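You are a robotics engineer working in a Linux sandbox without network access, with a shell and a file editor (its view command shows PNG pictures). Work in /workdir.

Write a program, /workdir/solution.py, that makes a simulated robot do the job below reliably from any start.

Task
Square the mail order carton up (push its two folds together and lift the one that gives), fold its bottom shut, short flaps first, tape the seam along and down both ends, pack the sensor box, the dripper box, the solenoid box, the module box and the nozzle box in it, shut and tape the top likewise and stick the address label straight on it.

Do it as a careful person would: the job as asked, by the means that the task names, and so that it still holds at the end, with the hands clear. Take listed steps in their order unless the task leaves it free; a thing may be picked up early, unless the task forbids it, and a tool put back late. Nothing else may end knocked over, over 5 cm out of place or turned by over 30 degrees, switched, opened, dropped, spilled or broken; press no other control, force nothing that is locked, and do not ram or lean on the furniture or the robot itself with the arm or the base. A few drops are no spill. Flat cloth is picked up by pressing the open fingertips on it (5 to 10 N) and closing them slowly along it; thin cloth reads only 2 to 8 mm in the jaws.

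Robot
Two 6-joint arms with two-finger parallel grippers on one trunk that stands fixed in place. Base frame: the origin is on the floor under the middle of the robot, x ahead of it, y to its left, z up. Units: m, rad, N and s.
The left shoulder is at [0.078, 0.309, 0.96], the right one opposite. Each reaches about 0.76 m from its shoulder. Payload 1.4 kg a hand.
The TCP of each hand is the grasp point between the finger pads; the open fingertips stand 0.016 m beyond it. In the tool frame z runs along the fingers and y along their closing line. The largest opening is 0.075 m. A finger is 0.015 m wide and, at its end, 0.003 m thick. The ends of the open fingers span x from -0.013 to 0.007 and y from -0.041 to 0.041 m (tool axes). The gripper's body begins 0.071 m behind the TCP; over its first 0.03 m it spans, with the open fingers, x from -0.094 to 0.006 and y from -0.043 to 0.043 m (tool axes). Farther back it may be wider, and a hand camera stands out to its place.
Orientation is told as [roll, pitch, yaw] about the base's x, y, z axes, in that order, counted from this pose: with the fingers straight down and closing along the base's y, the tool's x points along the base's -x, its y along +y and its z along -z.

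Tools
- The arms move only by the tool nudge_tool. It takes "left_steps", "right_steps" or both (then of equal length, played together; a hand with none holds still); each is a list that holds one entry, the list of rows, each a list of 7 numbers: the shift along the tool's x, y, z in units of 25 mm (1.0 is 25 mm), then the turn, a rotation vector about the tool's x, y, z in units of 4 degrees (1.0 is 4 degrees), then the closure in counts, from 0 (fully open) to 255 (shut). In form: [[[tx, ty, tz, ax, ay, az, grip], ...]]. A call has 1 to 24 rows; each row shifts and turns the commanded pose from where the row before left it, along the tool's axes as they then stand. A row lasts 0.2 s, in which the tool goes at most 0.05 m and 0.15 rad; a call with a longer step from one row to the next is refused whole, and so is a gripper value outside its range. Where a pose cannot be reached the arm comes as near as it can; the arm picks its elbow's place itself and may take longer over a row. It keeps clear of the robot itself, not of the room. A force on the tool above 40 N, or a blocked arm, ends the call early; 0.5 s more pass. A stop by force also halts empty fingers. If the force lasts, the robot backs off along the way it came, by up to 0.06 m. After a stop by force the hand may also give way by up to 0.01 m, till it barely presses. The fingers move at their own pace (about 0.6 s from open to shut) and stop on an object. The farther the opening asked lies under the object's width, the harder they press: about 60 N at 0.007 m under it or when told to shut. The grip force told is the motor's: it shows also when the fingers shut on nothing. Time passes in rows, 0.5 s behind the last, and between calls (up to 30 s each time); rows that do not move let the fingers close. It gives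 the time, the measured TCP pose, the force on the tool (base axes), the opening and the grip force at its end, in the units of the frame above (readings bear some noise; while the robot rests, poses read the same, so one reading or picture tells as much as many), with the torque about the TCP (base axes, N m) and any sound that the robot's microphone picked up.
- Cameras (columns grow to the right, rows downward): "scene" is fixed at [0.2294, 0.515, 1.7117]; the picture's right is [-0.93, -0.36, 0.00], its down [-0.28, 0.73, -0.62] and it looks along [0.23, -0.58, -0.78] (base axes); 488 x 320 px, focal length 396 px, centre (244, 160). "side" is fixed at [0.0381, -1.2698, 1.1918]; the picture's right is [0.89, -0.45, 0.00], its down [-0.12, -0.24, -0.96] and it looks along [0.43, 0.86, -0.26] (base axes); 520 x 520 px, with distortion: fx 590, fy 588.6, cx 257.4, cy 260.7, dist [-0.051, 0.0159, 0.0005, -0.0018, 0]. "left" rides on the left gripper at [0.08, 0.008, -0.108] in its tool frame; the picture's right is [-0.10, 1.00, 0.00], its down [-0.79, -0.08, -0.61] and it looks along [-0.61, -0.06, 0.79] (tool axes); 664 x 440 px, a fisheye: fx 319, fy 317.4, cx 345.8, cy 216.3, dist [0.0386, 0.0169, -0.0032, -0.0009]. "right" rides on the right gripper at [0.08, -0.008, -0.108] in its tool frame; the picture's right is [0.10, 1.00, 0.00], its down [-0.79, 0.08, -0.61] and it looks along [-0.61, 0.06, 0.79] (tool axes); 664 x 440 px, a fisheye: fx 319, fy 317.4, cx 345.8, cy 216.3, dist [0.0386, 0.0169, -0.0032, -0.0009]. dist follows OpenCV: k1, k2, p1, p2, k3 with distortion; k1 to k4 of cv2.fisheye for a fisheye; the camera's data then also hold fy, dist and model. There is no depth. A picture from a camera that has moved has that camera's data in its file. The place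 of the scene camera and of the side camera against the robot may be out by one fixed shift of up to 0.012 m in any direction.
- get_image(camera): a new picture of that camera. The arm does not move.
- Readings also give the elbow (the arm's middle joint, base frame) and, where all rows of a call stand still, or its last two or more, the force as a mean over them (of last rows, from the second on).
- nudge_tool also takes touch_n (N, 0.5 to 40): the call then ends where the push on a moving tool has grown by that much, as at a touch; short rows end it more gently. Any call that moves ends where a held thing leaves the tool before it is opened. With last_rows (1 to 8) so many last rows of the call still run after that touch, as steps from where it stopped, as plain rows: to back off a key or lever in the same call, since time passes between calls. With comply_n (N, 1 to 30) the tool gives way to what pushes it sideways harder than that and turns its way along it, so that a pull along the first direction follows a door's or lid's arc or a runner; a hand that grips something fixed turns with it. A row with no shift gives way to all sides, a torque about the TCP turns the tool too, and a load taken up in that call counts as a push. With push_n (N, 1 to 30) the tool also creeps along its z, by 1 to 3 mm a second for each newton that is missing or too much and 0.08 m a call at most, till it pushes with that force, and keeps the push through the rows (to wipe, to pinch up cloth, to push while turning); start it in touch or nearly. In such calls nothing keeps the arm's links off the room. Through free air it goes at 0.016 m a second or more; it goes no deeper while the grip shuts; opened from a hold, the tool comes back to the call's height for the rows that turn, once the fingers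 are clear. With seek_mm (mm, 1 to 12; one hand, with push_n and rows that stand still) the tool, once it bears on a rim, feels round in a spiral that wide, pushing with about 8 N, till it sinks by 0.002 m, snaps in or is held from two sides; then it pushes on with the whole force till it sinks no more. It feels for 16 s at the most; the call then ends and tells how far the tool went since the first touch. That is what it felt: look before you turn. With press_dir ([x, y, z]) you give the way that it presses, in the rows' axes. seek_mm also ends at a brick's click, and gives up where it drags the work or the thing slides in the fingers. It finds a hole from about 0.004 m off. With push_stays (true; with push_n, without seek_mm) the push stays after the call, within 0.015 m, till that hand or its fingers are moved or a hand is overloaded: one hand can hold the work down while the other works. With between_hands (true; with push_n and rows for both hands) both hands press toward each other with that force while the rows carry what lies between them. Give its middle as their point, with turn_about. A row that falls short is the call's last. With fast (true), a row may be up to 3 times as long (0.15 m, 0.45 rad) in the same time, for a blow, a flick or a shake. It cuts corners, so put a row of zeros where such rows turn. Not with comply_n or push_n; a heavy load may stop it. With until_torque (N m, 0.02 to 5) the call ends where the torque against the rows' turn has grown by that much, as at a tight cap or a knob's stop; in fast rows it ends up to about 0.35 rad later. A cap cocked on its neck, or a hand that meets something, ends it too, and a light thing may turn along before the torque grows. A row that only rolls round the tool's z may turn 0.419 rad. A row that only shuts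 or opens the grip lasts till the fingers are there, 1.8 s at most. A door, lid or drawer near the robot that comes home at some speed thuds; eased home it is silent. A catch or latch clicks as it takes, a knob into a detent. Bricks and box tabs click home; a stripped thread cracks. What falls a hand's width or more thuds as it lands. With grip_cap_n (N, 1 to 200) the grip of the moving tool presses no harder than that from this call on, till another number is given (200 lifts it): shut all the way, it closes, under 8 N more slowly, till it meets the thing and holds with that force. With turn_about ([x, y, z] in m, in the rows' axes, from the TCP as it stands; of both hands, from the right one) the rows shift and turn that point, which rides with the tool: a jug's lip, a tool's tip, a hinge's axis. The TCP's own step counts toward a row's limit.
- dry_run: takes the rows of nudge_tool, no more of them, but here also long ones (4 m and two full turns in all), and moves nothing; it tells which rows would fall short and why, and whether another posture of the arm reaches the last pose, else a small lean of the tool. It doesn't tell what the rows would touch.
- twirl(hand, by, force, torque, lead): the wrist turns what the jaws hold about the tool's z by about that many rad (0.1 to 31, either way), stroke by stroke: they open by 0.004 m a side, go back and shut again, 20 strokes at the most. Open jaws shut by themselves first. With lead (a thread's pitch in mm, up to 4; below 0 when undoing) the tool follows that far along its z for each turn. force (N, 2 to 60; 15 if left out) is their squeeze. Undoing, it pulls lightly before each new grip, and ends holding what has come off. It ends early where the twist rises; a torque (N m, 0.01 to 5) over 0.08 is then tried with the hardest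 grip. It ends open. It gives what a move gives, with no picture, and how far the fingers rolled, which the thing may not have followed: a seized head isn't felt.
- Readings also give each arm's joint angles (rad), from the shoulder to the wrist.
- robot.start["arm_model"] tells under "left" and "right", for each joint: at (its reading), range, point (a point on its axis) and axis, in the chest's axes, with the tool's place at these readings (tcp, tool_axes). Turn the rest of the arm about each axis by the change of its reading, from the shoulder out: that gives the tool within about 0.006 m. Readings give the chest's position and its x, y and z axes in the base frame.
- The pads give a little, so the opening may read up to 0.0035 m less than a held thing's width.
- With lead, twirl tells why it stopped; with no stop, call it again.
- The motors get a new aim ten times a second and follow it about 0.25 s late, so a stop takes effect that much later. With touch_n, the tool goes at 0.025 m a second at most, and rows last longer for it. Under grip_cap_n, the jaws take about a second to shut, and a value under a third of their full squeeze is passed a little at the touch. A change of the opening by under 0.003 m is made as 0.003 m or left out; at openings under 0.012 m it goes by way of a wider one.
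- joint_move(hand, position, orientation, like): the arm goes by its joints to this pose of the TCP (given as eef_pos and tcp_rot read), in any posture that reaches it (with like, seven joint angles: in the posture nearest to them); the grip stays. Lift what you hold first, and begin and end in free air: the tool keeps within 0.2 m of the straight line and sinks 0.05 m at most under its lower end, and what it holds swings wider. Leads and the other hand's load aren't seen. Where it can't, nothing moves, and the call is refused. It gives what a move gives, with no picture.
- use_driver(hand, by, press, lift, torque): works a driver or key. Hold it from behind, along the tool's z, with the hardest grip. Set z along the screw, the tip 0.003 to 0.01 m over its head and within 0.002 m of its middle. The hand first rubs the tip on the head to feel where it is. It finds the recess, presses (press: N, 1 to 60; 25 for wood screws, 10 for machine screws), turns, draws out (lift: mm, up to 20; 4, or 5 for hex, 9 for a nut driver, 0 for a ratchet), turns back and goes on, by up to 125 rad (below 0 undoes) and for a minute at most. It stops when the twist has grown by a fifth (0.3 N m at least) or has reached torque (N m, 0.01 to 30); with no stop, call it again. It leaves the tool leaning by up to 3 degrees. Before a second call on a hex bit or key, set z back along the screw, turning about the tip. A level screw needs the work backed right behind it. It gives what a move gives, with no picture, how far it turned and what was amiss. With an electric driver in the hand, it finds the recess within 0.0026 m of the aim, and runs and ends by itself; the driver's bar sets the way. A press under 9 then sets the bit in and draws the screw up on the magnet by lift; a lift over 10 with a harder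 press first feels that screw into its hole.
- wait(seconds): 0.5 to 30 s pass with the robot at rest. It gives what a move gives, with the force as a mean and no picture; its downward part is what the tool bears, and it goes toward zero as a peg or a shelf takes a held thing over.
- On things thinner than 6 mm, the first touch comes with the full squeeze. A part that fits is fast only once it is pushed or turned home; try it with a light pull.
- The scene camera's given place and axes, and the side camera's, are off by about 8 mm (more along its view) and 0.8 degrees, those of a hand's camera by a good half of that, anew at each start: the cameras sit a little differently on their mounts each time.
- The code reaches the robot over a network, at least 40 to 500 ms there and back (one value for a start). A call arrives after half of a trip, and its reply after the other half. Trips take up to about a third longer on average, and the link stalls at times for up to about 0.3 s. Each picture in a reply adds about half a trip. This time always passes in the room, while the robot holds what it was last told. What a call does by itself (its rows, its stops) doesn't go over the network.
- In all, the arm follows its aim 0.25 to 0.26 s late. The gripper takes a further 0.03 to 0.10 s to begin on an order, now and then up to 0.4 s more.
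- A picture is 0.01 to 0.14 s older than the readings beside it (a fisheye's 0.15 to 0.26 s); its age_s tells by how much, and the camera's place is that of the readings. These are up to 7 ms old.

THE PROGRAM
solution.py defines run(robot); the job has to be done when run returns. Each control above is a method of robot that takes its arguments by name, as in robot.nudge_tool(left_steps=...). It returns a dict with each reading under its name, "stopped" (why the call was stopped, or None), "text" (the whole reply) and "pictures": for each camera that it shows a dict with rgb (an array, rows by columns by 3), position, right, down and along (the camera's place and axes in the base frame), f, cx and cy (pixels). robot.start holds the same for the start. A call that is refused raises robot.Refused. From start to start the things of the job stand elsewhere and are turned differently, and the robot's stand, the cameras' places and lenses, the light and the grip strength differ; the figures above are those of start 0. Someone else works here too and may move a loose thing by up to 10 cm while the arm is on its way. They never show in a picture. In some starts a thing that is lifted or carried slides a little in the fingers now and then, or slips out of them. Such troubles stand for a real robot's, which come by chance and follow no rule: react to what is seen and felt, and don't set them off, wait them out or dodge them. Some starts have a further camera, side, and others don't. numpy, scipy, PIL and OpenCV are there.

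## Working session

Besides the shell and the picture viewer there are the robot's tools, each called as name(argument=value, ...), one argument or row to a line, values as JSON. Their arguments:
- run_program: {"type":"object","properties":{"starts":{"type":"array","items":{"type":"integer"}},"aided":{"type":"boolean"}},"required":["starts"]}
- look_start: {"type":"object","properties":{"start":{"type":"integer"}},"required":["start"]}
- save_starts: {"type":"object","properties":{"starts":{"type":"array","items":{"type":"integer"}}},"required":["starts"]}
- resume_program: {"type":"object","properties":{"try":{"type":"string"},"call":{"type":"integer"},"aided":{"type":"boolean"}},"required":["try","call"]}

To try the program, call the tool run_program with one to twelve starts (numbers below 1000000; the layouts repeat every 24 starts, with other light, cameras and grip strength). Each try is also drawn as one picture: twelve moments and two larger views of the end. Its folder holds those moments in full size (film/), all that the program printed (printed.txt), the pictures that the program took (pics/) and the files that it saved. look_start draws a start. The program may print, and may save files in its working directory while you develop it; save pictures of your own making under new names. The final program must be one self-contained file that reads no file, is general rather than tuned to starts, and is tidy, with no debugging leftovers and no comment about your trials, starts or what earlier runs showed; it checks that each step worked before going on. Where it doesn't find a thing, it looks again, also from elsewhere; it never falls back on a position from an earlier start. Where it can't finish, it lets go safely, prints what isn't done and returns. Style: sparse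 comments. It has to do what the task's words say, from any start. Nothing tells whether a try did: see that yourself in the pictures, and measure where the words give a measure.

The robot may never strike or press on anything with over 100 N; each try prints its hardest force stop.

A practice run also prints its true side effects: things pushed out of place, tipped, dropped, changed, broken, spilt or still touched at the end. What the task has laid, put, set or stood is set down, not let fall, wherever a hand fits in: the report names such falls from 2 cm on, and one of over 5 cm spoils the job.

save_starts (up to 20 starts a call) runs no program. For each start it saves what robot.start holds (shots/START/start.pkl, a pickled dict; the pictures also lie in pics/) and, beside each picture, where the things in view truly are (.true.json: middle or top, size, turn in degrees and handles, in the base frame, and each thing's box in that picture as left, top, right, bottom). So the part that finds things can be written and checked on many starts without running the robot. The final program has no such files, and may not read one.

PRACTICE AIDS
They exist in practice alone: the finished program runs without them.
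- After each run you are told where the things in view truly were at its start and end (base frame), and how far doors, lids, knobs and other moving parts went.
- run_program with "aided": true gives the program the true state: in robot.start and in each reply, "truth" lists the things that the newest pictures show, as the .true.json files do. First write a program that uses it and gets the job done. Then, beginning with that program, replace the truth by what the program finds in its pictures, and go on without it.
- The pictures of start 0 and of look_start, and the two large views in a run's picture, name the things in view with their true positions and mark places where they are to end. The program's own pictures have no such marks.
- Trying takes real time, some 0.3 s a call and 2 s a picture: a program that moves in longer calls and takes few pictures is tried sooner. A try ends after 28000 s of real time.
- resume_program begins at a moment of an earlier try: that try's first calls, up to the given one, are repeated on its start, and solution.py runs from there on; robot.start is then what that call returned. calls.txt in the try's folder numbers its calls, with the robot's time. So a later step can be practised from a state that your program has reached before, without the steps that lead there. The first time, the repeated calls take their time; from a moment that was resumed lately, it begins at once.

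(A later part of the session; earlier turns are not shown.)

```bash
cd /workdir && cat src/job.py
```

```text
# ---------------------------------------------------------------- the job
GUN_PARTS = [([0.04, 0.007, 0], [0.052, 0.052, 0.029]), ([-0.09, -0.017, 0], [0.064, 0.012, 0.017]),
             ([0.125, -0.038, 0], [0.03, 0.025, 0.027])]
GUN_BALLS = np.array([[0.04 + 0.03 * math.cos(a), 0.007 + 0.03 * math.sin(a), 0, 0.03] for a in np.arange(6) * math.pi / 3]
                     + [[0.138, -0.044, z, 0.018] for z in (-0.012, 0.012)] + [[0.105, -0.03, 0, 0.026]]
                     + [[x, -0.017, 0, 0.017] for x in (-0.14, -0.11, -0.08, -0.05, -0.02)])
GUN_HIGH = TABLE + 0.029
ROLLER, ROLLER_R, TAPE_PULL = np.array([0.143, -0.051, 0]), 0.011, 1.0


def gun_grasp(tilt, flip):
    return pose([-0.07, -0.017, 0], frame(ry(-np.asarray(tilt, float)) @ -EZ, y=flip * EY))


class Job(Robot, Aided):
    def fixed(self, without=()):
        """Boxes that stand for all on the table but the carton."""
        boxes = [(pose([self.edge + 0.5, -0.1, TABLE - 0.03]), np.array([0.5, 1.0, 0.03]))] * ("table" not in without)
        if "gun" not in without and self.gun is not None:
            boxes += [(self.gun @ pose(p), np.array(half)) for p, half in GUN_PARTS]
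        return boxes + [box for name, box in self.things.items() if name not in without]

    def everything(self, without=()):
        return self.fixed(without) + self.carton.boxes()

    def reach(self, arm, T, gap=None, without=(), hold=1):
        return self.go(arm, T, self.everything(without), gap, hold=hold)

    def square(self):
        L, R, c = self.left, self.right, self.carton
        C, yaw = c.T, math.atan2(c.T[1, 0], c.T[0, 0])
        table, *rest = self.fixed()
        rim = np.array([-HIGH_LONG - FLAP, -0.025, CARD / 2])
        tips = apply(C, rim + [[-0.035, 0, 0.05], [-0.02, 0, 0.016], [0.010, 0, 0]])
        heading, lean, roll = grid(np.arange(-60, 21, 10), np.arange(35, 66, 5), np.arange(-120, 121, 15)) * D2R
        A = aimed(yaw + heading, lean, roll)
        options = tip_pose(tips, A[:, None])
        opened = [box for a in (40, 90, 125) for box in c.but(shear=a * D2R).boxes(without=(0, 4, 8, 9, 10, 11))]
        pin = options[self.choose(L, options, rest, [table] + opened, 0, False, what="holding the lower layer",
                                  cost=np.abs(A[:, 2, 0]) + 0.3 * np.abs(heading) + np.abs(lean - 0.95))]

        def on_wall(angle, radius, off):
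            a = angle * D2R
            return apply(C, [-0.03, -LONG / 2 - radius * math.cos(a) - off * math.sin(a),
                             CARD / 2 + radius * math.sin(a) - off * math.cos(a)])

        tips = [on_wall(2, 0.19, -0.05), on_wall(2, 0.188, 0.006), on_wall(2, 0.166, 0.008), on_wall(12, 0.164, 0.008),
                on_wall(25, 0.163, 0.009), on_wall(40, 0.158, 0.009), on_wall(55, 0.148, 0.007)]
        tips += [on_wall(a, 0.13, CARD) for a in (70, 85, 100, 113, 124, 138, 115, 95, 80)]
        heading, lean, roll = grid(np.arange(30, 101, 5), np.arange(30, 66, 5), np.arange(-120, 121, 15)) * D2R
        options = tip_pose(tips, aimed(yaw + heading, lean, roll)[:, None])
        hull = aimed(heading, lean, roll) @ FINGER_HULL.T
        ramp = np.arctan2(hull[:, 2], -hull[:, 1]).max(-1)
        k = self.choose(R, options, rest, [table], 0, L.solve(pin[-1])[0], 2 * ramp, "lifting the fold")
        arc = options[k]
        print('ramp', ramp[k] / D2R, heading[k] / D2R, lean[k] / D2R, roll[k] / D2R)  #dev
        self.reach(L, pin[0], 0)
        self.reach(R, arc[0], 0)
        self.follow({L: pin[1], R: arc[1]}, 0.06)
        self.refine(L, R)
        self.follow({L: pin[2]}, 0.03)
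        L.push = -16.0 * EZ
        self.settle(L)
        inward = unit(pin[2, :3, 3] - arc[2, :3, 3])
        for k, push, lift in ((1, 0, -3), (2, 4, -3), (3, 8, 1.5), (4, 6, 1.5), (5, 4, 1), (6, 2, 0)):
            R.push = push * inward + lift * EZ
            self.follow({R: arc[k]}, 0.04, hold=0)
        R.push = None
        self.follow({R: arc[7:-3]}, 0.08)
        self.link.wait(seconds=8)
        self.follow({R: arc[-3:]}, 0.08, hold=0)
        L.push = None
        self.follow({L: pin[::-1], R: pose(-0.05 * C[:3, 1]) @ arc[-1]}, 0.08)
        self.see_carton('square')

    def tumble(self, yaw, target):
        """Frames of the carton's middle as it makes a quarter turn away from the robot and comes to a new place."""
        c = self.carton
        M = c.middle
        across = M[:3, np.abs(M[1, :3]).argmax()]
        now = wrap(math.atan2(across[1], across[0]) - math.pi / 2, math.pi)
        start = pose(M[:3, 3], rz(now))
        corners = np.vstack([apply(inv(start) @ P, h * grid(*[(-1, 1)] * 3).T) for P, h in c.boxes()])
        frames, angles = [], np.array([0, 3, 15, 30, 45, 62, 78, 90, 90])
        for t, angle, lift in zip((0, 0.1, 0.4, 0.7, 0.9, 1, 1, 1, 1), angles, (0, 0.025, 0.02, 0.018, 0.018, 0.018, 0.018, 0.02, 0)):
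            A = rz(now + (yaw - now) * min(t, angle / 70)) @ ry(angle * D2R)
            frames.append(pose([*(M[:2, 3] * (1 - t) + np.array(target) * t), TABLE + lift - (corners @ A[2]).min()], A))
        return np.array(frames), angles * D2R

    def stand_up(self, yaw, target):
        L, c = self.left, self.carton
        frames = self.tumble(yaw, target)[0]
        plates = c.plates()[0]
        k = 4 + np.argmax(plates[4:, 2, 3] - plates[4:, 0, 3])
        flap = inv(frames[0]) @ plates[k]
        heading, side, along = grid(np.arange(-65, 21, 5) * D2R, (1, -1), (-0.02, 0, 0.02))
        G = pose(np.c_[0 * along + flap[0, 3] - FLAP / 2 + 0.02, along, 0 * along + flap[2, 3]],
                 frame(rz(heading)[..., 0], y=side[:, None] * EZ))
        ways = frames @ G[:, None]
        ways = np.concatenate([ways[:, :1] @ pose([0, 0, -0.06]), ways], 1)
        fits = self.rate(L, ways[:, :2], c.boxes(without=(k,)), gap=0.03, partner=False) > 0.3
        way = ways[self.choose(L, ways, self.fixed(), gap=0.03, partner=False, cost=20.0 * ~fits + 10 * np.abs(along), what="standing the carton up")]
        self.reach(L, way[0], 0.06)
        self.refine(L, within=0.004)
        self.follow({L: way[1]}, 0.06)
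        self.jaws({L: 0}, grip_cap_n=30)
        L.load = (0.1, apply(inv(way[1]), frames[0, :3, 3]))
        self.follow({L: way[2:9]}, 0.1)
        L.load = None
        self.follow({L: way[9]}, 0.03)
        self.jaws({L: 0.05}, grip_cap_n=200)
        self.follow({L: pose(0.05 * EZ) @ L.goal @ pose([0, 0, -0.02])}, 0.06)
        self.see_carton('stands')

    def tip_way(self, arm, tips, normals, states, touched, partner, what):
        """Poses of the shut fingertips that push along the normals at these points, as the carton goes through states."""
        heading, lean, roll = grid(np.arange(-75, 76, 15), np.arange(10, 81, 10), np.arange(-105, 106, 15)) * D2R
        A = aimed(arm.heading(tips[0]) + heading, lean, roll)
        return self.thread(arm, tip_pose(np.array(tips)[:, None], A), [self.fixed() + s.boxes(without=touched) for s in states],
                           [[s.boxes()[k] for k in touched] for s in states], 0, partner, 1 - normals @ A[:, :, 2].T, what)

    def flap_way(self, arm, wall, states, offs, partner=None):
        end = self.carton.upper
        k = 4 + 4 * end + wall
        normals = np.array([s.plates()[0][k, :3, 2] for s in states])
        tips = [s.on_flap(end, wall, 0.07, 0, off) for s, off in zip(states, offs)]
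        return self.tip_way(arm, tips, normals, states, (k,), partner, "folding a flap"), normals

    def by_side(self, walls):
        return dict(zip(self.arms, sorted(walls, key=lambda i: -self.carton.plates()[0][i, 1, 3])))

    def crease_way(self, wall):
        """The hand and its poses that pinch an upright flap and turn it about its crease as far as there is room."""
        c, end = self.carton, self.carton.upper
        k, out = 4 + 4 * end + wall, (2 * end - 1) * EX
        along, lean, flip = grid(np.arange(-0.08, 0.081, 0.02) * (0.7 if wall % 2 else 1), np.arange(-60, 61, 10) * D2R, (1, -1))
        grasps = pose((FLAP / 2 - 0.014) * out + np.outer(along, EY), frame(rz(lean) @ -out, y=flip[:, None] * EZ))
        angles = np.r_[c.flaps[end, wall], np.arange(15, 76, 10) * D2R]
        angles = angles[(angles == angles[0]) | (angles > angles[0] + 5 * D2R)]
        frames = np.array([c.folded(end, (wall,), a).plates()[0][k] for a in angles])
        ways = np.concatenate([frames[:1] @ pose(0.045 * out), frames]) @ grasps[:, None]
        avoid = self.fixed() + c.boxes(without=(k,))
        best = -9.0, None
        for arm in self.arms:
            q, margin = arm.solve(ways)
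            room = np.c_[self.clearance(arm, q[:, :2], avoid, gap=0.05, partner=False),
                         self.clearance(arm, q[:, 2:], avoid, gap=0.0, partner=False)]
            score = np.minimum.accumulate(np.minimum(np.minimum(margin / 0.15, room / 0.012), 1), 1)[:, 1:]
            worth = 2 * score - 2 * (score < 0.3) + angles / (25 * D2R) - (3 * np.abs(along) + 0.2 * np.abs(lean))[:, None]
            i, j = np.unravel_index(np.argmax(worth - 9 * (angles < 40 * D2R)), worth.shape)
            if worth[i, j] > best[0]:
                best = worth[i, j], score[i, j], arm, ways[i, :j + 2], angles[:j + 1]
        return best[1:]

    def break_crease(self, wall):
        """Pinches a flap and bends it inward, pressing down so that the carton stays put."""
        score, arm, way, angles = self.crease_way(wall)
        print('crease', wall, arm.hand, score.round(2), angles[-1] / D2R)  #dev
        if score < -0.2:
            raise Failed("no hand can bend a flap")
        self.clear_of(arm, way)
        self.reach(arm, way[0], 0.05)
        self.refine(arm, within=0.004)
        self.follow({arm: way[1]}, 0.08)
        self.jaws({arm: 0}, grip_cap_n=200)
        arm.push = -6.0 * EZ
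        self.follow({arm: way[2:]}, 0.07)
        self.link.wait(seconds=5)
        self.see_carton('bent%d' % wall)  #dev
        arm.push = None
        rest = 0.68 * (angles[-1] - 12 * D2R)
        k = np.searchsorted(angles, rest)
        last = between(way[k], way[k + 1], (rest - angles[k - 1]) / (angles[k] - angles[k - 1]))
        self.follow({arm: [*way[:k:-1], last]}, 0.1)
        self.jaws({arm: 0.03})
        self.follow({arm: last @ inv(way[1]) @ way[0]}, 0.1)
        self.see_carton('broken%d' % wall)

    def press_flaps(self, walls, last, force, dwell):
        """Presses two facing flaps in together and holds them while their creases set."""
        c, end = self.carton, self.carton.upper
        first = c.flaps[end, list(walls)].min()
        angles = np.r_[first, np.linspace(first, last, max(2, round((last - first) / (18 * D2R)) + 1))]
        states = [c.folded(end, walls, a) for a in angles]
        ways, normals, partner = {}, {}, None
        for arm, wall in self.by_side(walls).items():
            ways[arm], normals[arm] = self.flap_way(arm, wall, states, np.r_[0.025, 0 * angles[1:]], partner)
            partner = arm.solve(ways[arm])[0]
        self.reach_both({arm: way[0] for arm, way in ways.items()}, 0)
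        self.refine(*self.arms, within=0.003)
        for k in range(1, len(angles)):
            for arm in self.arms:
                arm.push = normals[arm][k] * force * min(k / 3, 1)
            self.follow({arm: ways[arm][k] for arm in self.arms}, 0.07, hold=0)
        self.link.wait(seconds=dwell)
        self.see_carton('held')  #dev
        for arm in self.arms:
            arm.push = None
        back = [k for k in range(len(angles) - 1, 0, -1) if angles[k] > 0.45 * last]
        self.follow({arm: [*ways[arm][back], pose(0.03 * EZ) @ ways[arm][back[-1]]] for arm in self.arms}, 0.1)
        self.see_carton('pressed')

    def reach_both(self, goals, gap=None):
        """Brings both hands to their poses, first the one whose place isn't taken by the other."""
        order = sorted(goals, key=lambda arm: -self.clearance(arm, arm.solve(goals[arm])[0], ()))
        if self.clearance(order[0], order[0].solve(goals[order[0]])[0], ()) < 0.02:
            self.park(order[1])
        for arm in order:
            self.reach(arm, goals[arm], gap)

    def park(self, arm):
        self.reach(arm, tip_pose([0.28, 0.47 * arm.side, 0.96], aimed(0.3 * arm.side, 0.15)))

    def clamp_poses(self, arm, frames, angles, place):
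        """Tool poses that keep two fingertips on a side wall as the carton goes through these frames."""
        t = np.linspace(0, 1, len(frames))
        leans = np.arange(15, 56, 10) * D2R
        inward, about, a0, a1, a2 = grid((1, -1), np.arange(-20, 51, 10) * D2R, leans, leans, leans)
        lean = np.outer(a0, np.maximum(1 - 2 * t, 0)) + np.outer(a1, 1 - np.abs(2 * t - 1)) + np.outer(a2, np.maximum(2 * t - 1, 0))
        normal, along = -arm.side * EY, ry(about + (math.pi / 2 - angles[-1]) / 2)[:, None, :, 0]
        fingers = normal * np.cos(lean)[..., None] + along * np.sin(lean)[..., None]
        options = frames @ tip_pose(place * [1, arm.side, 1], frame(fingers, x=inward[:, None, None] * normal))
        steep = lean.max(1) > np.where(inward > 0, 46, 36) * D2R
        cost = 20 * steep + 0.3 * (np.abs(a1 - a0) + np.abs(a2 - a1))
        return options[self.choose(arm, options, self.fixed(), (), 0.06, False, cost, "turning the carton")]

    def tip_over(self, yaw, target):
        """Clamps the carton between the hands and gives it a quarter turn away from the robot."""
        frames, angles = self.tumble(yaw, target)
        half = (LONG if abs(frames[0, :3, 1] @ self.carton.T[:3, 1]) > 0.7 else WIDE) / 2 + CARD / 2
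        ways = {arm: self.clamp_poses(arm, frames, angles, half * EY) for arm in self.arms}
        out = {arm: frames[:, :3, 1] * arm.side for arm in self.arms}
        self.reach_both({arm: pose(0.03 * out[arm][0]) @ ways[arm][0] for arm in self.arms}, 0.06)
        self.follow({arm: pose(0.008 * out[arm][0]) @ ways[arm][0] for arm in self.arms}, 0.06)
        self.refine(*self.arms, within=0.003)
        for part, speed in ((slice(0, 1), 0.03), (slice(1, 5), 0.08), (slice(5, -1), 0.08), (slice(-1, None), 0.03)):
            for arm in self.arms:
                arm.push = -8.0 * out[arm][part][-1]
            self.follow({arm: ways[arm][part] for arm in self.arms}, speed)
            self.see_carton('clamp%d' % part.start); errs(self)  #dev
        for arm in self.arms:
            arm.push = None
        self.follow({arm: pose(0.035 * out[arm][-1]) @ ways[arm][-1] for arm in self.arms}, 0.06)
        self.carton.moved(frames[-1] @ inv(frames[0]))
        self.see_carton('turned')

    def gun_ways(self, gun, grasp):
        T = gun @ grasp
        return np.stack([pose(0.02 * EZ) @ T @ pose([0, 0, -0.05]), T, pose(0.04 * EZ) @ T], -3)

    def take_gun(self, grasp):
        R = self.right
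        way = self.gun_ways(self.gun, grasp)
        self.reach(R, way[0], 0.07)
        self.refine(R, within=0.003)
        self.follow({R: way[1]}, 0.06)
        self.refine(R, within=0.003)
        self.jaws({R: 0}, grip_cap_n=200)
        self.grasp = grasp
        R.load = (0.45, apply(inv(grasp), [0, 0.01, 0.01]))
        R.held = np.c_[apply(inv(grasp), GUN_BALLS[:, :3]), GUN_BALLS[:, 3]]
        self.follow({R: way[2]}, 0.06)
        self.gun = None

    def put_gun(self, gun):
        R = self.right
        way = self.gun_ways(gun, self.grasp)
        self.reach(R, way[2])
        self.refine(R, within=0.003)
        self.follow({R: way[1]}, 0.04)
        R.load = R.held = None
        self.settle(R)
        self.gun = gun
        self.jaws({R: 0.07})
        self.follow({R: way[0]}, 0.08)

    def stage_gun(self):
        R = self.right
        x, y, yaw, tilt = grid(np.arange(0.42, 0.6, 0.02), np.arange(-0.68, -0.4, 0.02), np.arange(30, 121, 10) * D2R,
                               np.arange(0, 46, 15) * D2R)
        spots = pose(np.c_[x, y, 0 * x + GUN_HIGH], rz(yaw))
        grasp = gun_grasp(tilt, 1)
        ways = np.concatenate([self.gun_ways(self.gun, grasp), self.gun_ways(spots, grasp), self.gun_ways(spots, gun_grasp(0.1, -1))], 1)
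        balls = GUN_BALLS[:, :3] @ np.swapaxes(spots[:, :3, :3], 1, 2) + spots[:, None, :3, 3]
        room = (box_distance(balls, self.everything(("gun", "table"))) - GUN_BALLS[:, 3]).min(-1)
        cost = 20.0 * (room < 0.08) + 20.0 * (balls[..., 0].min(-1) < self.edge + 0.03) + norm(spots[:, :3, 3] - self.gun[:3, 3])
        k = self.choose(R, ways, self.everything(("gun", "table")), partner=False, cost=cost, what="turning the tape gun")
        print('stage', x[k], y[k], yaw[k] / D2R, tilt[k] / D2R, R.solve(ways[k])[1])  #dev
        self.take_gun(grasp[k])
        self.put_gun(spots[k])

    def seam_frame(self):
        """Frame on the middle of the shut flaps: x along the seam toward the left, z up."""
        M = self.carton.middle
        yaw = wrap(math.atan2(M[1, 1], M[0, 1]) - 2.1, math.pi) + 2.1
        return pose([*M[:2, 3], M[2, 3] + HIGH_LONG + CARD / 2], rz(yaw))

    def rolling(self, S, along, up, tilt):
        """The tool's pose with the gun's roller at this place in the seam's frame."""
        c, s = math.cos(tilt * D2R), math.sin(tilt * D2R)
        A = np.array([[s, -c, 0], [0, 0, 1], [-c, -s, 0]])
        return S @ pose(np.array([along, 0, up]) - A @ ROLLER, A) @ self.grasp

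    def press_top(self, options, gap, partner, cost):
        """Sets the left hand down on the shut flaps, at the best of these poses that leaves the right arm room."""
        L, c = self.left, self.carton
        ways = pose(np.outer([0.075, 0.03, 0], EZ)) @ options[:, None]
        shut = c.folded(c.upper, (0, 2), math.pi / 2)
        score = self.rate(L, ways, self.fixed(), shut.boxes(), gap, False, cost=cost)
        best = np.argsort(cost - score)[:300]
        q = L.solve(options[best])[0]
        room = np.min([self.clearance(L, q, (), (), gap, p) for p in partner], 0)
        k = np.argmax(np.minimum(score[best], room / 0.025) - cost[best])
        print('hold', score[best[k]].round(2), room[k].round(3), q[k])  #dev
        if min(score[best[k]], room[k] / 0.015) < -0.2:
            raise Failed("the left hand can't hold the flaps")
        way = ways[best[k]]
        self.reach(L, way[0], gap)
        self.refine(L, within=0.003)
        L.push = -8 * EZ
        self.follow({L: way[1]}, 0.06, hold=0)
        L.push = -20 * EZ
        self.follow({L: way[2]}, 0.04, hold=2)
        self.carton = shut

    def lift_off(self, arm, height=0.06):
        arm.push = None
        self.follow({arm: pose(height * EZ) @ arm.goal}, 0.08)

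    def roller(self, S):
        return apply(inv(S) @ self.right.T @ inv(self.grasp), ROLLER)

    def roll(self, S, along, up, tilt, push=(0, 0), speed=0.04):
        """Rolls the gun to a place in the seam's frame, pressing by push; tells where the roller has got to."""
        R = self.right
        R.push = S[:3, :3] @ [push[0], 0, push[1]]
        self.follow({R: pose(self.drift * S[:3, 1]) @ self.rolling(S, along, up, tilt)}, speed)
        at = self.roller(S)
        self.drift = np.clip(self.drift - 0.5 * at[1], -0.012, 0.012)
        print('  roll', np.round([along * 1e3, up * 1e3, tilt]), push, '->', (at * 1e3).round(), felt(R) @ S[:3, :3] // 0.5 / 2)  #dev
        return at[0], at[2]

    def start_tape(self, S):
        L, R, r, end = self.left, self.right, ROLLER_R, LONG / 2 + CARD
        partner = R.solve(np.array([self.rolling(S, a, r, -10) for a in (-end, -0.08, -0.035)]))[0]
        along, lean, twist, flip = grid((0.02, 0.035, 0.05), np.arange(-30, 61, 10) * D2R, np.arange(-20, 21, 10) * D2R, (1, -1))
        A = rz(twist) @ frame(ry(lean) @ -EZ, y=flip[:, None] * EY)
        self.press_top(S @ tip_pose(np.outer(along, EX), A), 0.075, partner, np.abs(twist) + 0.5 * np.abs(lean - 0.3) + 5 * along)
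        R.point, self.drift = apply(inv(self.grasp), ROLLER), 0.0
        self.reach(R, self.rolling(S, -end - r - 0.03, -0.04, -10))
        self.refine(R, within=0.003)
        self.roll(S, -end - r, -0.04, -10)
        self.roll(S, -end - r, -0.04, -10, (7, 0))
        wall = self.roll(S, -end - r, -0.012, -10, (7, 1))[0]
        for up in np.arange(-0.002, 0.03, 0.005):
            if self.roll(S, wall, up, -10, (5, 1))[0] > wall + r:
                break
        else:
            raise Failed("the tape gun doesn't get over the edge")
        for along in np.linspace(wall + r + 0.022, -0.04, 3):
            at = self.roll(S, along, r, -10, (1, -8))
            if at[1] < 0:
                raise Failed("the tape gun has slipped off the top")

    def end_tape(self, S):
        L, R, r, end = self.left, self.right, ROLLER_R, LONG / 2 + CARD
        self.lift_off(L)
        self.park(L)
        for along, tilt in ((0, -20), (0.045, -33), (0.085, -45)):
            top = self.roll(S, along, r, tilt, (1, -8))[1]
        partner = R.solve(np.array([self.rolling(S, *p) for p in ((0.09, r, -45), (end + r, -0.05, -48), (end + r, -0.04, -15))]))[0]
        heading, lean, spin, along, side = grid(np.arange(-75, 31, 15) * D2R, np.arange(25, 71, 15) * D2R, np.arange(-90, 91, 45) * D2R,
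                                                (-0.06, -0.03, 0, 0.03), (-0.06, -0.045))
        options = tip_pose(apply(S, np.c_[along, side, 0 * side]), aimed(L.heading(S[:3, 3]) + heading, lean, spin))
        self.press_top(options, 0, partner, 0.3 * lean + 5 * np.abs(along + 0.02))
        self.top = top

    def far_end(self, S):
        L, R, r, end, top = self.left, self.right, ROLLER_R, LONG / 2 + CARD, self.top
        for along in np.arange(end - 0.01, end + 0.04, 0.007):
            if self.roll(S, along, r, -48, (1, -6))[1] < top - r:
                break
        else:
            raise Failed("the tape gun doesn't get over the far edge")
        self.roll(S, end + r, top - r - 0.016, -48, (0, -1))
        for down in (0.018, 0.03, 0.045):
            self.roll(S, end + r, top - r - down, -48, (-7, -1))
    def box_grasps(self, half):
        """Tool poses in a box's frame that take it across its narrow side."""
        tilt, flip, along = grid(np.arange(-55, 56, 5) * D2R, (1, -1), (-0.015, 0, 0.015))
        height = max(0.024 - half[2], half[2] - 0.012)
        return (pose(np.c_[along, 0 * along, 0 * along + height], frame(ry(tilt) @ -EZ, y=flip[:, None] * EY)),
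                0.2 * np.abs(tilt) + 20 * np.abs(along))

    def take_box(self, arm, name, grasp):
        P, half = self.things[name]
        T = P @ grasp
        self.reach(arm, pose(0.05 * EZ) @ T, 0.075)
        self.refine(arm, within=0.003)
        self.follow({arm: T}, 0.06)
        self.jaws({arm: 0}, grip_cap_n=14)
        del self.things[name]
        corners = grid((-1, 0, 1), (-1, 1), (0,)).T * (half - half[2] * 0.8)
        arm.held = np.c_[apply(inv(grasp), corners), np.full(6, half[2] * 1.1)]
        self.follow({arm: pose(0.05 * EZ) @ T}, 0.08)
        print('took', name, arm.gap, arm.force)  #dev

    def shift_box(self, arm, name, spots):
        P, half = self.things[name]
        G, cost = self.box_grasps(half)
        rest = self.everything((name, "table")), self.fixed()[:1], 0.075, False
        grasp = G[self.choose(arm, (P @ G)[:, None], *rest, cost, "taking a box")]
        spot = spots[self.choose(arm, (spots @ grasp)[:, None], *rest, what="moving a box")]
        self.take_box(arm, name, grasp)
        self.reach(arm, pose(0.04 * EZ) @ spot @ grasp)
        self.follow({arm: spot @ grasp}, 0.05)
        self.jaws({arm: 0.075})
        arm.held, self.things[name] = None, (spot, half)
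        self.follow({arm: pose(0.05 * EZ) @ arm.goal}, 0.1)

    def slide_carton(self, target):
        """Pinches an upright flap and slides the carton till its seam's frame lies at the target (x, y, yaw)."""
        c, end = self.carton, self.carton.upper
        S = self.seam_frame()
        goal = pose([*target[:2], S[2, 3]], rz(target[2]))
        moves = np.array([between(S, goal, t) for t in np.linspace(0, 1, 4)]) @ inv(S)
        walls = [i for i in range(4) if abs(c.flaps[end, i]) < 20 * D2R]
        wall, along, lean, flip = grid(walls, (-0.04, 0, 0.04), np.arange(-60, 61, 10) * D2R, (1, -1))
        out = (2 * end - 1) * EX
        grasps = c.plates()[0][4 + 4 * end + wall.astype(int)] @ pose(
            (FLAP / 2 - 0.02) * out + np.outer(along, EY), frame(rz(lean) @ -out, y=flip[:, None] * EZ))
        ways = moves @ grasps[:, None]
        ways = np.concatenate([pose(0.05 * EZ) @ ways[:, :1], ways, pose(0.05 * EZ) @ ways[:, -1:]], 1)
        best = None
        for arm in self.arms:
            fits = np.zeros(len(wall), bool)
            for i in walls:
                fits[wall == i] = self.rate(arm, ways[wall == i, :2], c.boxes(without=(4 + 4 * end + i,)), gap=0.05, partner=False) > 0.4
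            score = self.rate(arm, ways, self.fixed(), gap=0.05, partner=False) - 20.0 * ~fits - 5 * np.abs(along) - 0.2 * np.abs(lean)
            if best is None or score.max() > best[0]:
                best = score.max(), arm, ways[score.argmax()]
        score, arm, way = best
        print('slide', arm.hand, score)  #dev
        if score < -0.5:
            raise Failed("no hand can take the carton to its place")
        self.clear_of(arm, way)
        self.reach(arm, way[0], 0.05)
        self.refine(arm, within=0.004)
        self.follow({arm: way[1]}, 0.08)
        self.jaws({arm: 0}, grip_cap_n=60)
        self.follow({arm: way[2:-1]}, 0.08)
        self.refine(arm, within=0.004)
        self.jaws({arm: 0.05})
        self.follow({arm: way[-1]}, 0.1)
        c.moved(moves[-1])
        self.see_carton('slid')

    def clear_of(self, arm, way):
        """Parks the other hand if it is in this one's way."""
        if self.clearance(arm, arm.solve(way)[0], ()).min() < 0.05:
            self.park(self.other(arm))

    def shut_pair(self, walls, force, last, dwell):
        for wall in walls:
            self.break_crease(wall)
        self.press_flaps(walls, last * D2R, force, dwell)
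```

```bash
cd /workdir && cat src/aid.py src/dev.py src/cam.py mk.sh; cat exp17.py; ls; cat tmp/fake.py tmp/t.py
```

```text
class Aided:
    """true state in place of pictures"""
    def aid_start(self):
        T = self.link.truth
        c = T['carton']
        self.carton = Carton(pose([*c['centre'][:2], TABLE + CARD / 2], rz((c['yaw'] + 90) * D2R)))
        self.edge = 0.345
        self.things = {}
        for n, t in T.items():
            if n.endswith(' box'):
                self.things[n] = (pose(t['centre'], rz(t['yaw'] * D2R)), np.array(t['size']) / 2)
        l = T['address label']; P = pose(l['centre'], rz((l['yaw'] + 90) * D2R))
        self.things['feeder'] = (P @ pose([0.015, 0, -0.0375]), np.array([0.072, 0.06, 0.0375]))
        self.gun = pose([0.564, -0.616, 0.769], rz(10 * D2R))
        self.things['board'] = (pose([0.93, -0.3, 0.9]), np.array([0.08, 0.26, 0.2]))
    def see_carton(self, tag='', cams=('scene', 'side')):
        seen = {}
        for cam in cams:
            r = self.link.get_image(camera=cam)
            if tag: cv2.imwrite('%s_%s.png' % (tag, cam), r['pictures'][cam]['rgb'][..., ::-1])
            seen.update({t['name'].replace('mail order ', ''): t for t in r['truth']})
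        c = self.carton
        for n, t in seen.items():
            w = n.split()
            if w[0] != 'carton' or 'now' not in t: continue
            if w[2] == 'wall': c.shear = (180 - t['now'] if w[1] == 'back' else t['now']) * D2R
            else: c.flaps[int(w[2] == 'top'), WALLS.index(w[1])] = t['now'] * D2R
        idx, P = ([0], [seen['carton']['centre']]) if 'carton' in seen else ([], [])
        for n, t in seen.items():
            w = n.split()
            if w[0] == 'carton' and 'now' in t:
                idx.append(WALLS.index(w[1]) + {'wall': 0, 'bottom': 4, 'top': 8}[w[2]]); P.append(t['centre'])
        if len(idx) < 3: print('few parts seen'); return c
        loc = c.but(T=np.eye(4)).plates()[0][idx, :3, 3]; P = np.array(P)
        R = Rot.align_vectors(P - P.mean(0), loc - loc.mean(0))[0].as_matrix()
        c.T = pose(P.mean(0) - R @ loc.mean(0), R)
        m = c.middle
        print('[%d %.0fs] %s mid %s X %s Y %s shear %.0f flaps %s %s' % (self.link.n, self.link.t, tag, m[:3, 3], m[:3, 0].round(2), m[:3, 1].round(2), c.shear / D2R, *(c.flaps / D2R).round().astype(int)))
        return c


import pickle, os, time
np.set_printoptions(precision=3, suppress=True, linewidth=200)
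class Link:
    def __init__(self, robot, n=0):
        self.robot, self.n, self.start, self.Refused = robot, n, robot.start, robot.Refused
        self.truth = {}; self.t = 0
        self.note(robot.start)
    def note(self, r):
        for t in r.get('truth', []) or []:
            self.truth[t['name'].replace('mail order ', '')] = t
    def __getattr__(self, name):
        def call(**kw):
            r = getattr(self.robot, name)(**kw)
            self.n += 1; self.note(r); self.last = r; self.t = r.get('time_s', self.t)
            for line in r['text'].split('\n'):
                if 'heard' in line or 'sound' in line: print('   [%d] %s' % (self.n, line))
            return r
        return call

def save(b, name):
    d = {k: v for k, v in b.__dict__.items() if k != 'link'}
    pickle.dump((b.link.n, pack(d), b.link.truth), open('ck_%s.pkl' % name, 'wb'))
    print('checkpoint', name, 'call', b.link.n)
def pack(d):
    import io
    class P(pickle.Pickler):
        def reducer_override(self, o):
            if type(o).__name__ in ('Arm', 'Carton', 'View'): return (dict, ([('_cls', type(o).__name__)] + list(o.__dict__.items()),))
            return NotImplemented
    f = io.BytesIO(); P(f).dump(d); return f.getvalue()
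def unpack(o, memo):
    if isinstance(o, dict) and '_cls' in o:
        if id(o) not in memo:
            x = memo[id(o)] = object.__new__(globals()[o['_cls']]); x.__dict__.update({k: unpack(v, memo) for k, v in o.items() if k != '_cls'})
        return memo[id(o)]
    if isinstance(o, dict): return {k: unpack(v, memo) for k, v in o.items()}
    if isinstance(o, (list, tuple)): return type(o)(unpack(v, memo) for v in o)
    return o
def load(robot, run, name):
    import glob
    n, d, truth = pickle.load(open(glob.glob('/workdir/runs/%03d_*/ck_%s.pkl' % (run, name))[0], 'rb'))
    b = Job.__new__(Job); b.__dict__.update(unpack(pickle.loads(d), {}))
    b.link = Link(robot, n); b.link.truth = {**truth, **b.link.truth}
    return b
def fresh(robot, s=0):
    b = Job(Link(robot))
    for a in b.arms:
        a.cal = pickle.load(open('/workdir/tmp/cal%d%s.pkl' % (s, a.hand), 'rb'))[:30]
        b.sync(a)
    b.aid_start()
    return b
def pics(b,tag,cams=('side',)):
    for c in cams:
        r=b.link.get_image(camera=c); cv2.imwrite('%s_%s.png'%(tag,c),r['pictures'][c]['rgb'][...,::-1])
def errs(b):
    for a in b.arms:
        if a.hand[0] in getattr(b, 'shown', 'lr'): print('     ', a.hand[0], 'err mm', ((a.T - a.goal)[:3, 3] * 1e3).round(0), 'deg', (logr(a.T[:3, :3] @ a.goal[:3, :3].T) / D2R).round(0), 'F', a.force, 'gap', a.gap)
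def felt(a):
    pts, axes, T = chain(a.hand, a.q)
    J = np.cross(axes, apply(T, a.point) - pts)
    tau = STIFF * (a.q_cmd - a.leads[a.way, np.arange(6)] - a.q) - (weight_torques(a.hand, a.q, a.load) - weight_torques(a.hand, a.q)) * -1
    w = np.array([1, .5, .6, 3, 4, 4.])
    return np.linalg.lstsq(J * w[:, None], tau * w, rcond=None)[0]
def gunshot(b,tag,S,cams=('side','scene')):
    R=b.right; p=apply(inv(S),apply(R.T,R.point)); tr=''
    for cam in cams:
        r=b.link.get_image(camera=cam); cv2.imwrite('%s_%s.png'%(tag,cam),r['pictures'][cam]['rgb'][...,::-1])
        for t in r['truth']:
            if 'tape' in t['name'] and 'gun' not in t['name']: tr=str(t)[:300]
    G=inv(S)@R.T@inv(b.grasp)
    print(' [%d]'%b.link.n,tag,'roller',(p*1e3).round(0),'tilt %.0f'%(math.atan2(G[0,0],-G[2,0])/D2R),'F',(felt(R)@S[:3,:3]).round(1),'gap',R.gap,tr)
def peek(b,arm,target,eye_dir,dist,tag):
    """points the hand's camera at a target from a direction"""
    d=unit(eye_dir); roll,j1,j2=grid(np.arange(-180,180,15)*D2R,(-0.3,0,0.3),(-0.5,-0.25,0))
    up=np.array([-d[1],d[0],0.]); C=pose(np.array(target)+d*dist,frame(-d,x=up)@rz(roll)@ry(j1)@rx(j2))
    T=C@inv(arm.mount); k=b.choose(arm,T[:,None],b.everything(),cost=abs(j1)+abs(j2))
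    b.reach(arm,T[k]); r=b.link.get_image(camera=arm.hand); cv2.imwrite(tag+'.png',r['pictures'][arm.hand]['rgb'][...,::-1])


# ---------------------------------------------------------------- cameras
class View:
    """One picture with its camera model; T is the camera's pose (x right, y down, z along)."""

    def __init__(self, pic):
        self.rgb = pic["rgb"]
        self.h, self.w = self.rgb.shape[:2]
        self.f = np.array([pic["f"], pic.get("fy", pic["f"])], float)
        self.c = np.array([pic["cx"], pic["cy"]], float)
        self.model = pic.get("model")
        self.dist = np.array(pic.get("dist", [0] * 5), float)
        u, _, vt = np.linalg.svd(np.array([pic["right"], pic["down"], pic["along"]], float).T)
        self.T = pose(pic["position"], u @ vt)

    def _bend(self, th):
        k, t2 = self.dist, th * th
        return th * (1 + t2 * (k[0] + t2 * (k[1] + t2 * (k[2] + t2 * k[3]))))

    def project(self, pts, T=None):
        T = self.T if T is None else T
        p = (np.asarray(pts, float) - T[:3, 3]) @ T[:3, :3]
        if self.model == "fisheye":
            r = np.hypot(p[..., 0], p[..., 1]) + 1e-12
            xy = p[..., :2] * (self._bend(np.minimum(np.arctan2(r, p[..., 2]), 1.7)) / r)[..., None]
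        else:
            xy = p[..., :2] / np.maximum(p[..., 2:], 1e-3)
            r2 = np.minimum((xy ** 2).sum(-1, keepdims=True), 2.0)
            xy = xy * (1 + r2 * (self.dist[0] + r2 * self.dist[1]))
        return xy * self.f + self.c

    def rays(self, uv):
        xy = (np.asarray(uv, float) - self.c) / self.f
        if self.model == "fisheye":
            rd = np.linalg.norm(xy, axis=-1, keepdims=True) + 1e-12
            th = rd.copy()
            for _ in range(8):
                th = th * rd / self._bend(th)
            d = np.concatenate([xy / rd * np.sin(th), np.cos(th)], -1)
        else:
            und = xy
            for _ in range(5):
                r2 = (und ** 2).sum(-1, keepdims=True)
                und = xy / (1 + r2 * (self.dist[0] + r2 * self.dist[1]))
            d = np.concatenate([und, np.ones_like(und[..., :1])], -1)
            d /= np.linalg.norm(d, axis=-1, keepdims=True)
        return d @ self.T[:3, :3].T

    def on_plane(self, uv, z):
        d = self.rays(uv)
        return self.T[:3, 3] + d * ((z - self.T[2, 3]) / np.minimum(d[..., 2:], -1e-3))

    def sample(self, img, uv, border=0):
        uv = np.asarray(uv, np.float32)
        flat = uv.reshape(-1, 2) if uv.ndim != 3 else None
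        m = uv if flat is None else flat[None]
        out = cv2.remap(img, m[..., 0], m[..., 1], cv2.INTER_LINEAR, borderValue=(border,) * 3)
        return out if flat is None else out[0].reshape(uv.shape[:-1] + img.shape[2:])
#!/bin/bash
cd /workdir; cat src/base.py src/kin.py src/cam.py src/carton.py src/arm.py src/aid.py src/job.py src/dev.py $1 > solution.py; python3 -c "import solution"
def run(robot):
    b=load(robot,46,'taped'); L,R=b.arms; b.carton.flaps[0]=90*D2R
    b.park(R); b.see_carton('')
    frames, angles = b.tumble(-20*D2R,(0.47,-0.11))
    ways = {arm: b.clamp_poses(arm, frames, angles, 0.087 * EY) for arm in b.arms}
    out = {arm: frames[:, :3, 1] * arm.side for arm in b.arms}
    b.reach_both({arm: pose(0.03 * out[arm][0]) @ ways[arm][0] for arm in b.arms}, 0.06)
    b.follow({arm: pose(0.008 * out[arm][0]) @ ways[arm][0] for arm in b.arms}, 0.06)
    b.refine(*b.arms, within=0.003)
    for k in range(8):
        for arm in b.arms: arm.push = -8.0 * out[arm][k]
        b.follow({arm: ways[arm][k] for arm in b.arms}, 0.06)
        c=b.see_carton('',('scene',))
        for a in b.arms:
            print('    ',a.hand[0],'dq',((a.q-a.wanted)*1e3).round().astype(int),'cmd',((a.q_cmd-a.q)*1e3).round().astype(int),'on wall',(apply(inv(c.middle),a.tip)*1e3).round().astype(int),'e',((a.T-a.goal)[:3,3]*1e3).round().astype(int),felt(a).round(1))
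exp1.py
exp10.py
exp11.py
exp12.py
exp13.py
exp14.py
exp15.py
exp16.py
exp17.py
exp2.py
exp3.py
exp4.py
exp5.py
exp6.py
exp7.py
exp8.py
exp9.py
last.sh
mk.sh
mont.py
pics
runs
shots
solution.py
src
start0
tmp
# offline stand-in: ideal arms, truth follows the program's own belief
exec(open('/workdir/solution.py').read())
class Fake:
    class Refused(Exception): pass
    def __init__(self,s=0):
        self.start=pickle.load(open(f'/workdir/shots/{s}/start.pkl','rb'))
        self.start['truth']=sum((json.load(open(f))['things'] for f in glob.glob(f'/workdir/shots/{s}/pics/*.true.json')),[])
        self.q={h:joints_of(h,self.start[h+'_joint angles']) for h in SIDE}; self.gap={h:0.075 for h in SIDE}; self.rows=0
    def reply(self):
        r={'stopped':None,'text':''}
        for h,q in self.q.items():
            s=-SIDE[h]; r[h+'_joint angles']=[s*q[0],q[1],0,q[2]+math.pi/2,q[3]+math.pi/2,s*q[4]+math.pi/2,s*q[5]]
            r[h+'_finger_gap']=self.gap[h]; r[h+'_contact_force']=[0,0,0]
        return r
    def joint_move(self,**k): return self.reply()
    def wait(self,**k): return self.reply()
    def nudge_tool(self,**k):
        for h in SIDE:
            if h+'_steps' in k:
                T=fk(h,self.q[h])
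                for r in k[h+'_steps'][0]: T=T@pose(np.array(r[:3])*0.025,rotv(np.array(r[3:6])*4*D2R)); self.gap[h]=0.075*(1-r[6]/255)
                self.q[h]=ik(h,T)[0]; n=len(k[h+'_steps'][0])
        self.rows+=n
        return self.reply()
import json,glob
exec(open('/workdir/tmp/fake.py').read())
def see(b,tag='',*a,**k):
    c=b.carton
    if tag=='stands':
        F=b.frames; c.moved(F[-1]@inv(F[0]))
    if tag.startswith('broken'): c.flaps[c.upper,int(tag[-1])]=50*D2R
    if tag=='pressed':
        for i in (1,3): c.flaps[c.upper,i]=93*D2R
Job.see_carton=see
_t=Job.tumble
def tumble(b,*a): b.frames=_t(b,*a); return b.frames
Job.tumble=tumble
def errs(b): print(b.left.q,b.right.q)
def gunpos(*a): pass
def pics(*a,**k): pass
def gunshot(b,tag,*a,**k): print(tag,b.right.q)
_load=load
def load(robot,run,name):
    b=_load(robot,run,name)
    for a in b.arms: robot.q[a.hand]=a.q_cmd.copy(); robot.gap[a.hand]=a.gap
    return b
os.chdir('/workdir/tmp'); t=time.time(); f=Fake(); run(f); print(time.time()-t,f.rows)
```

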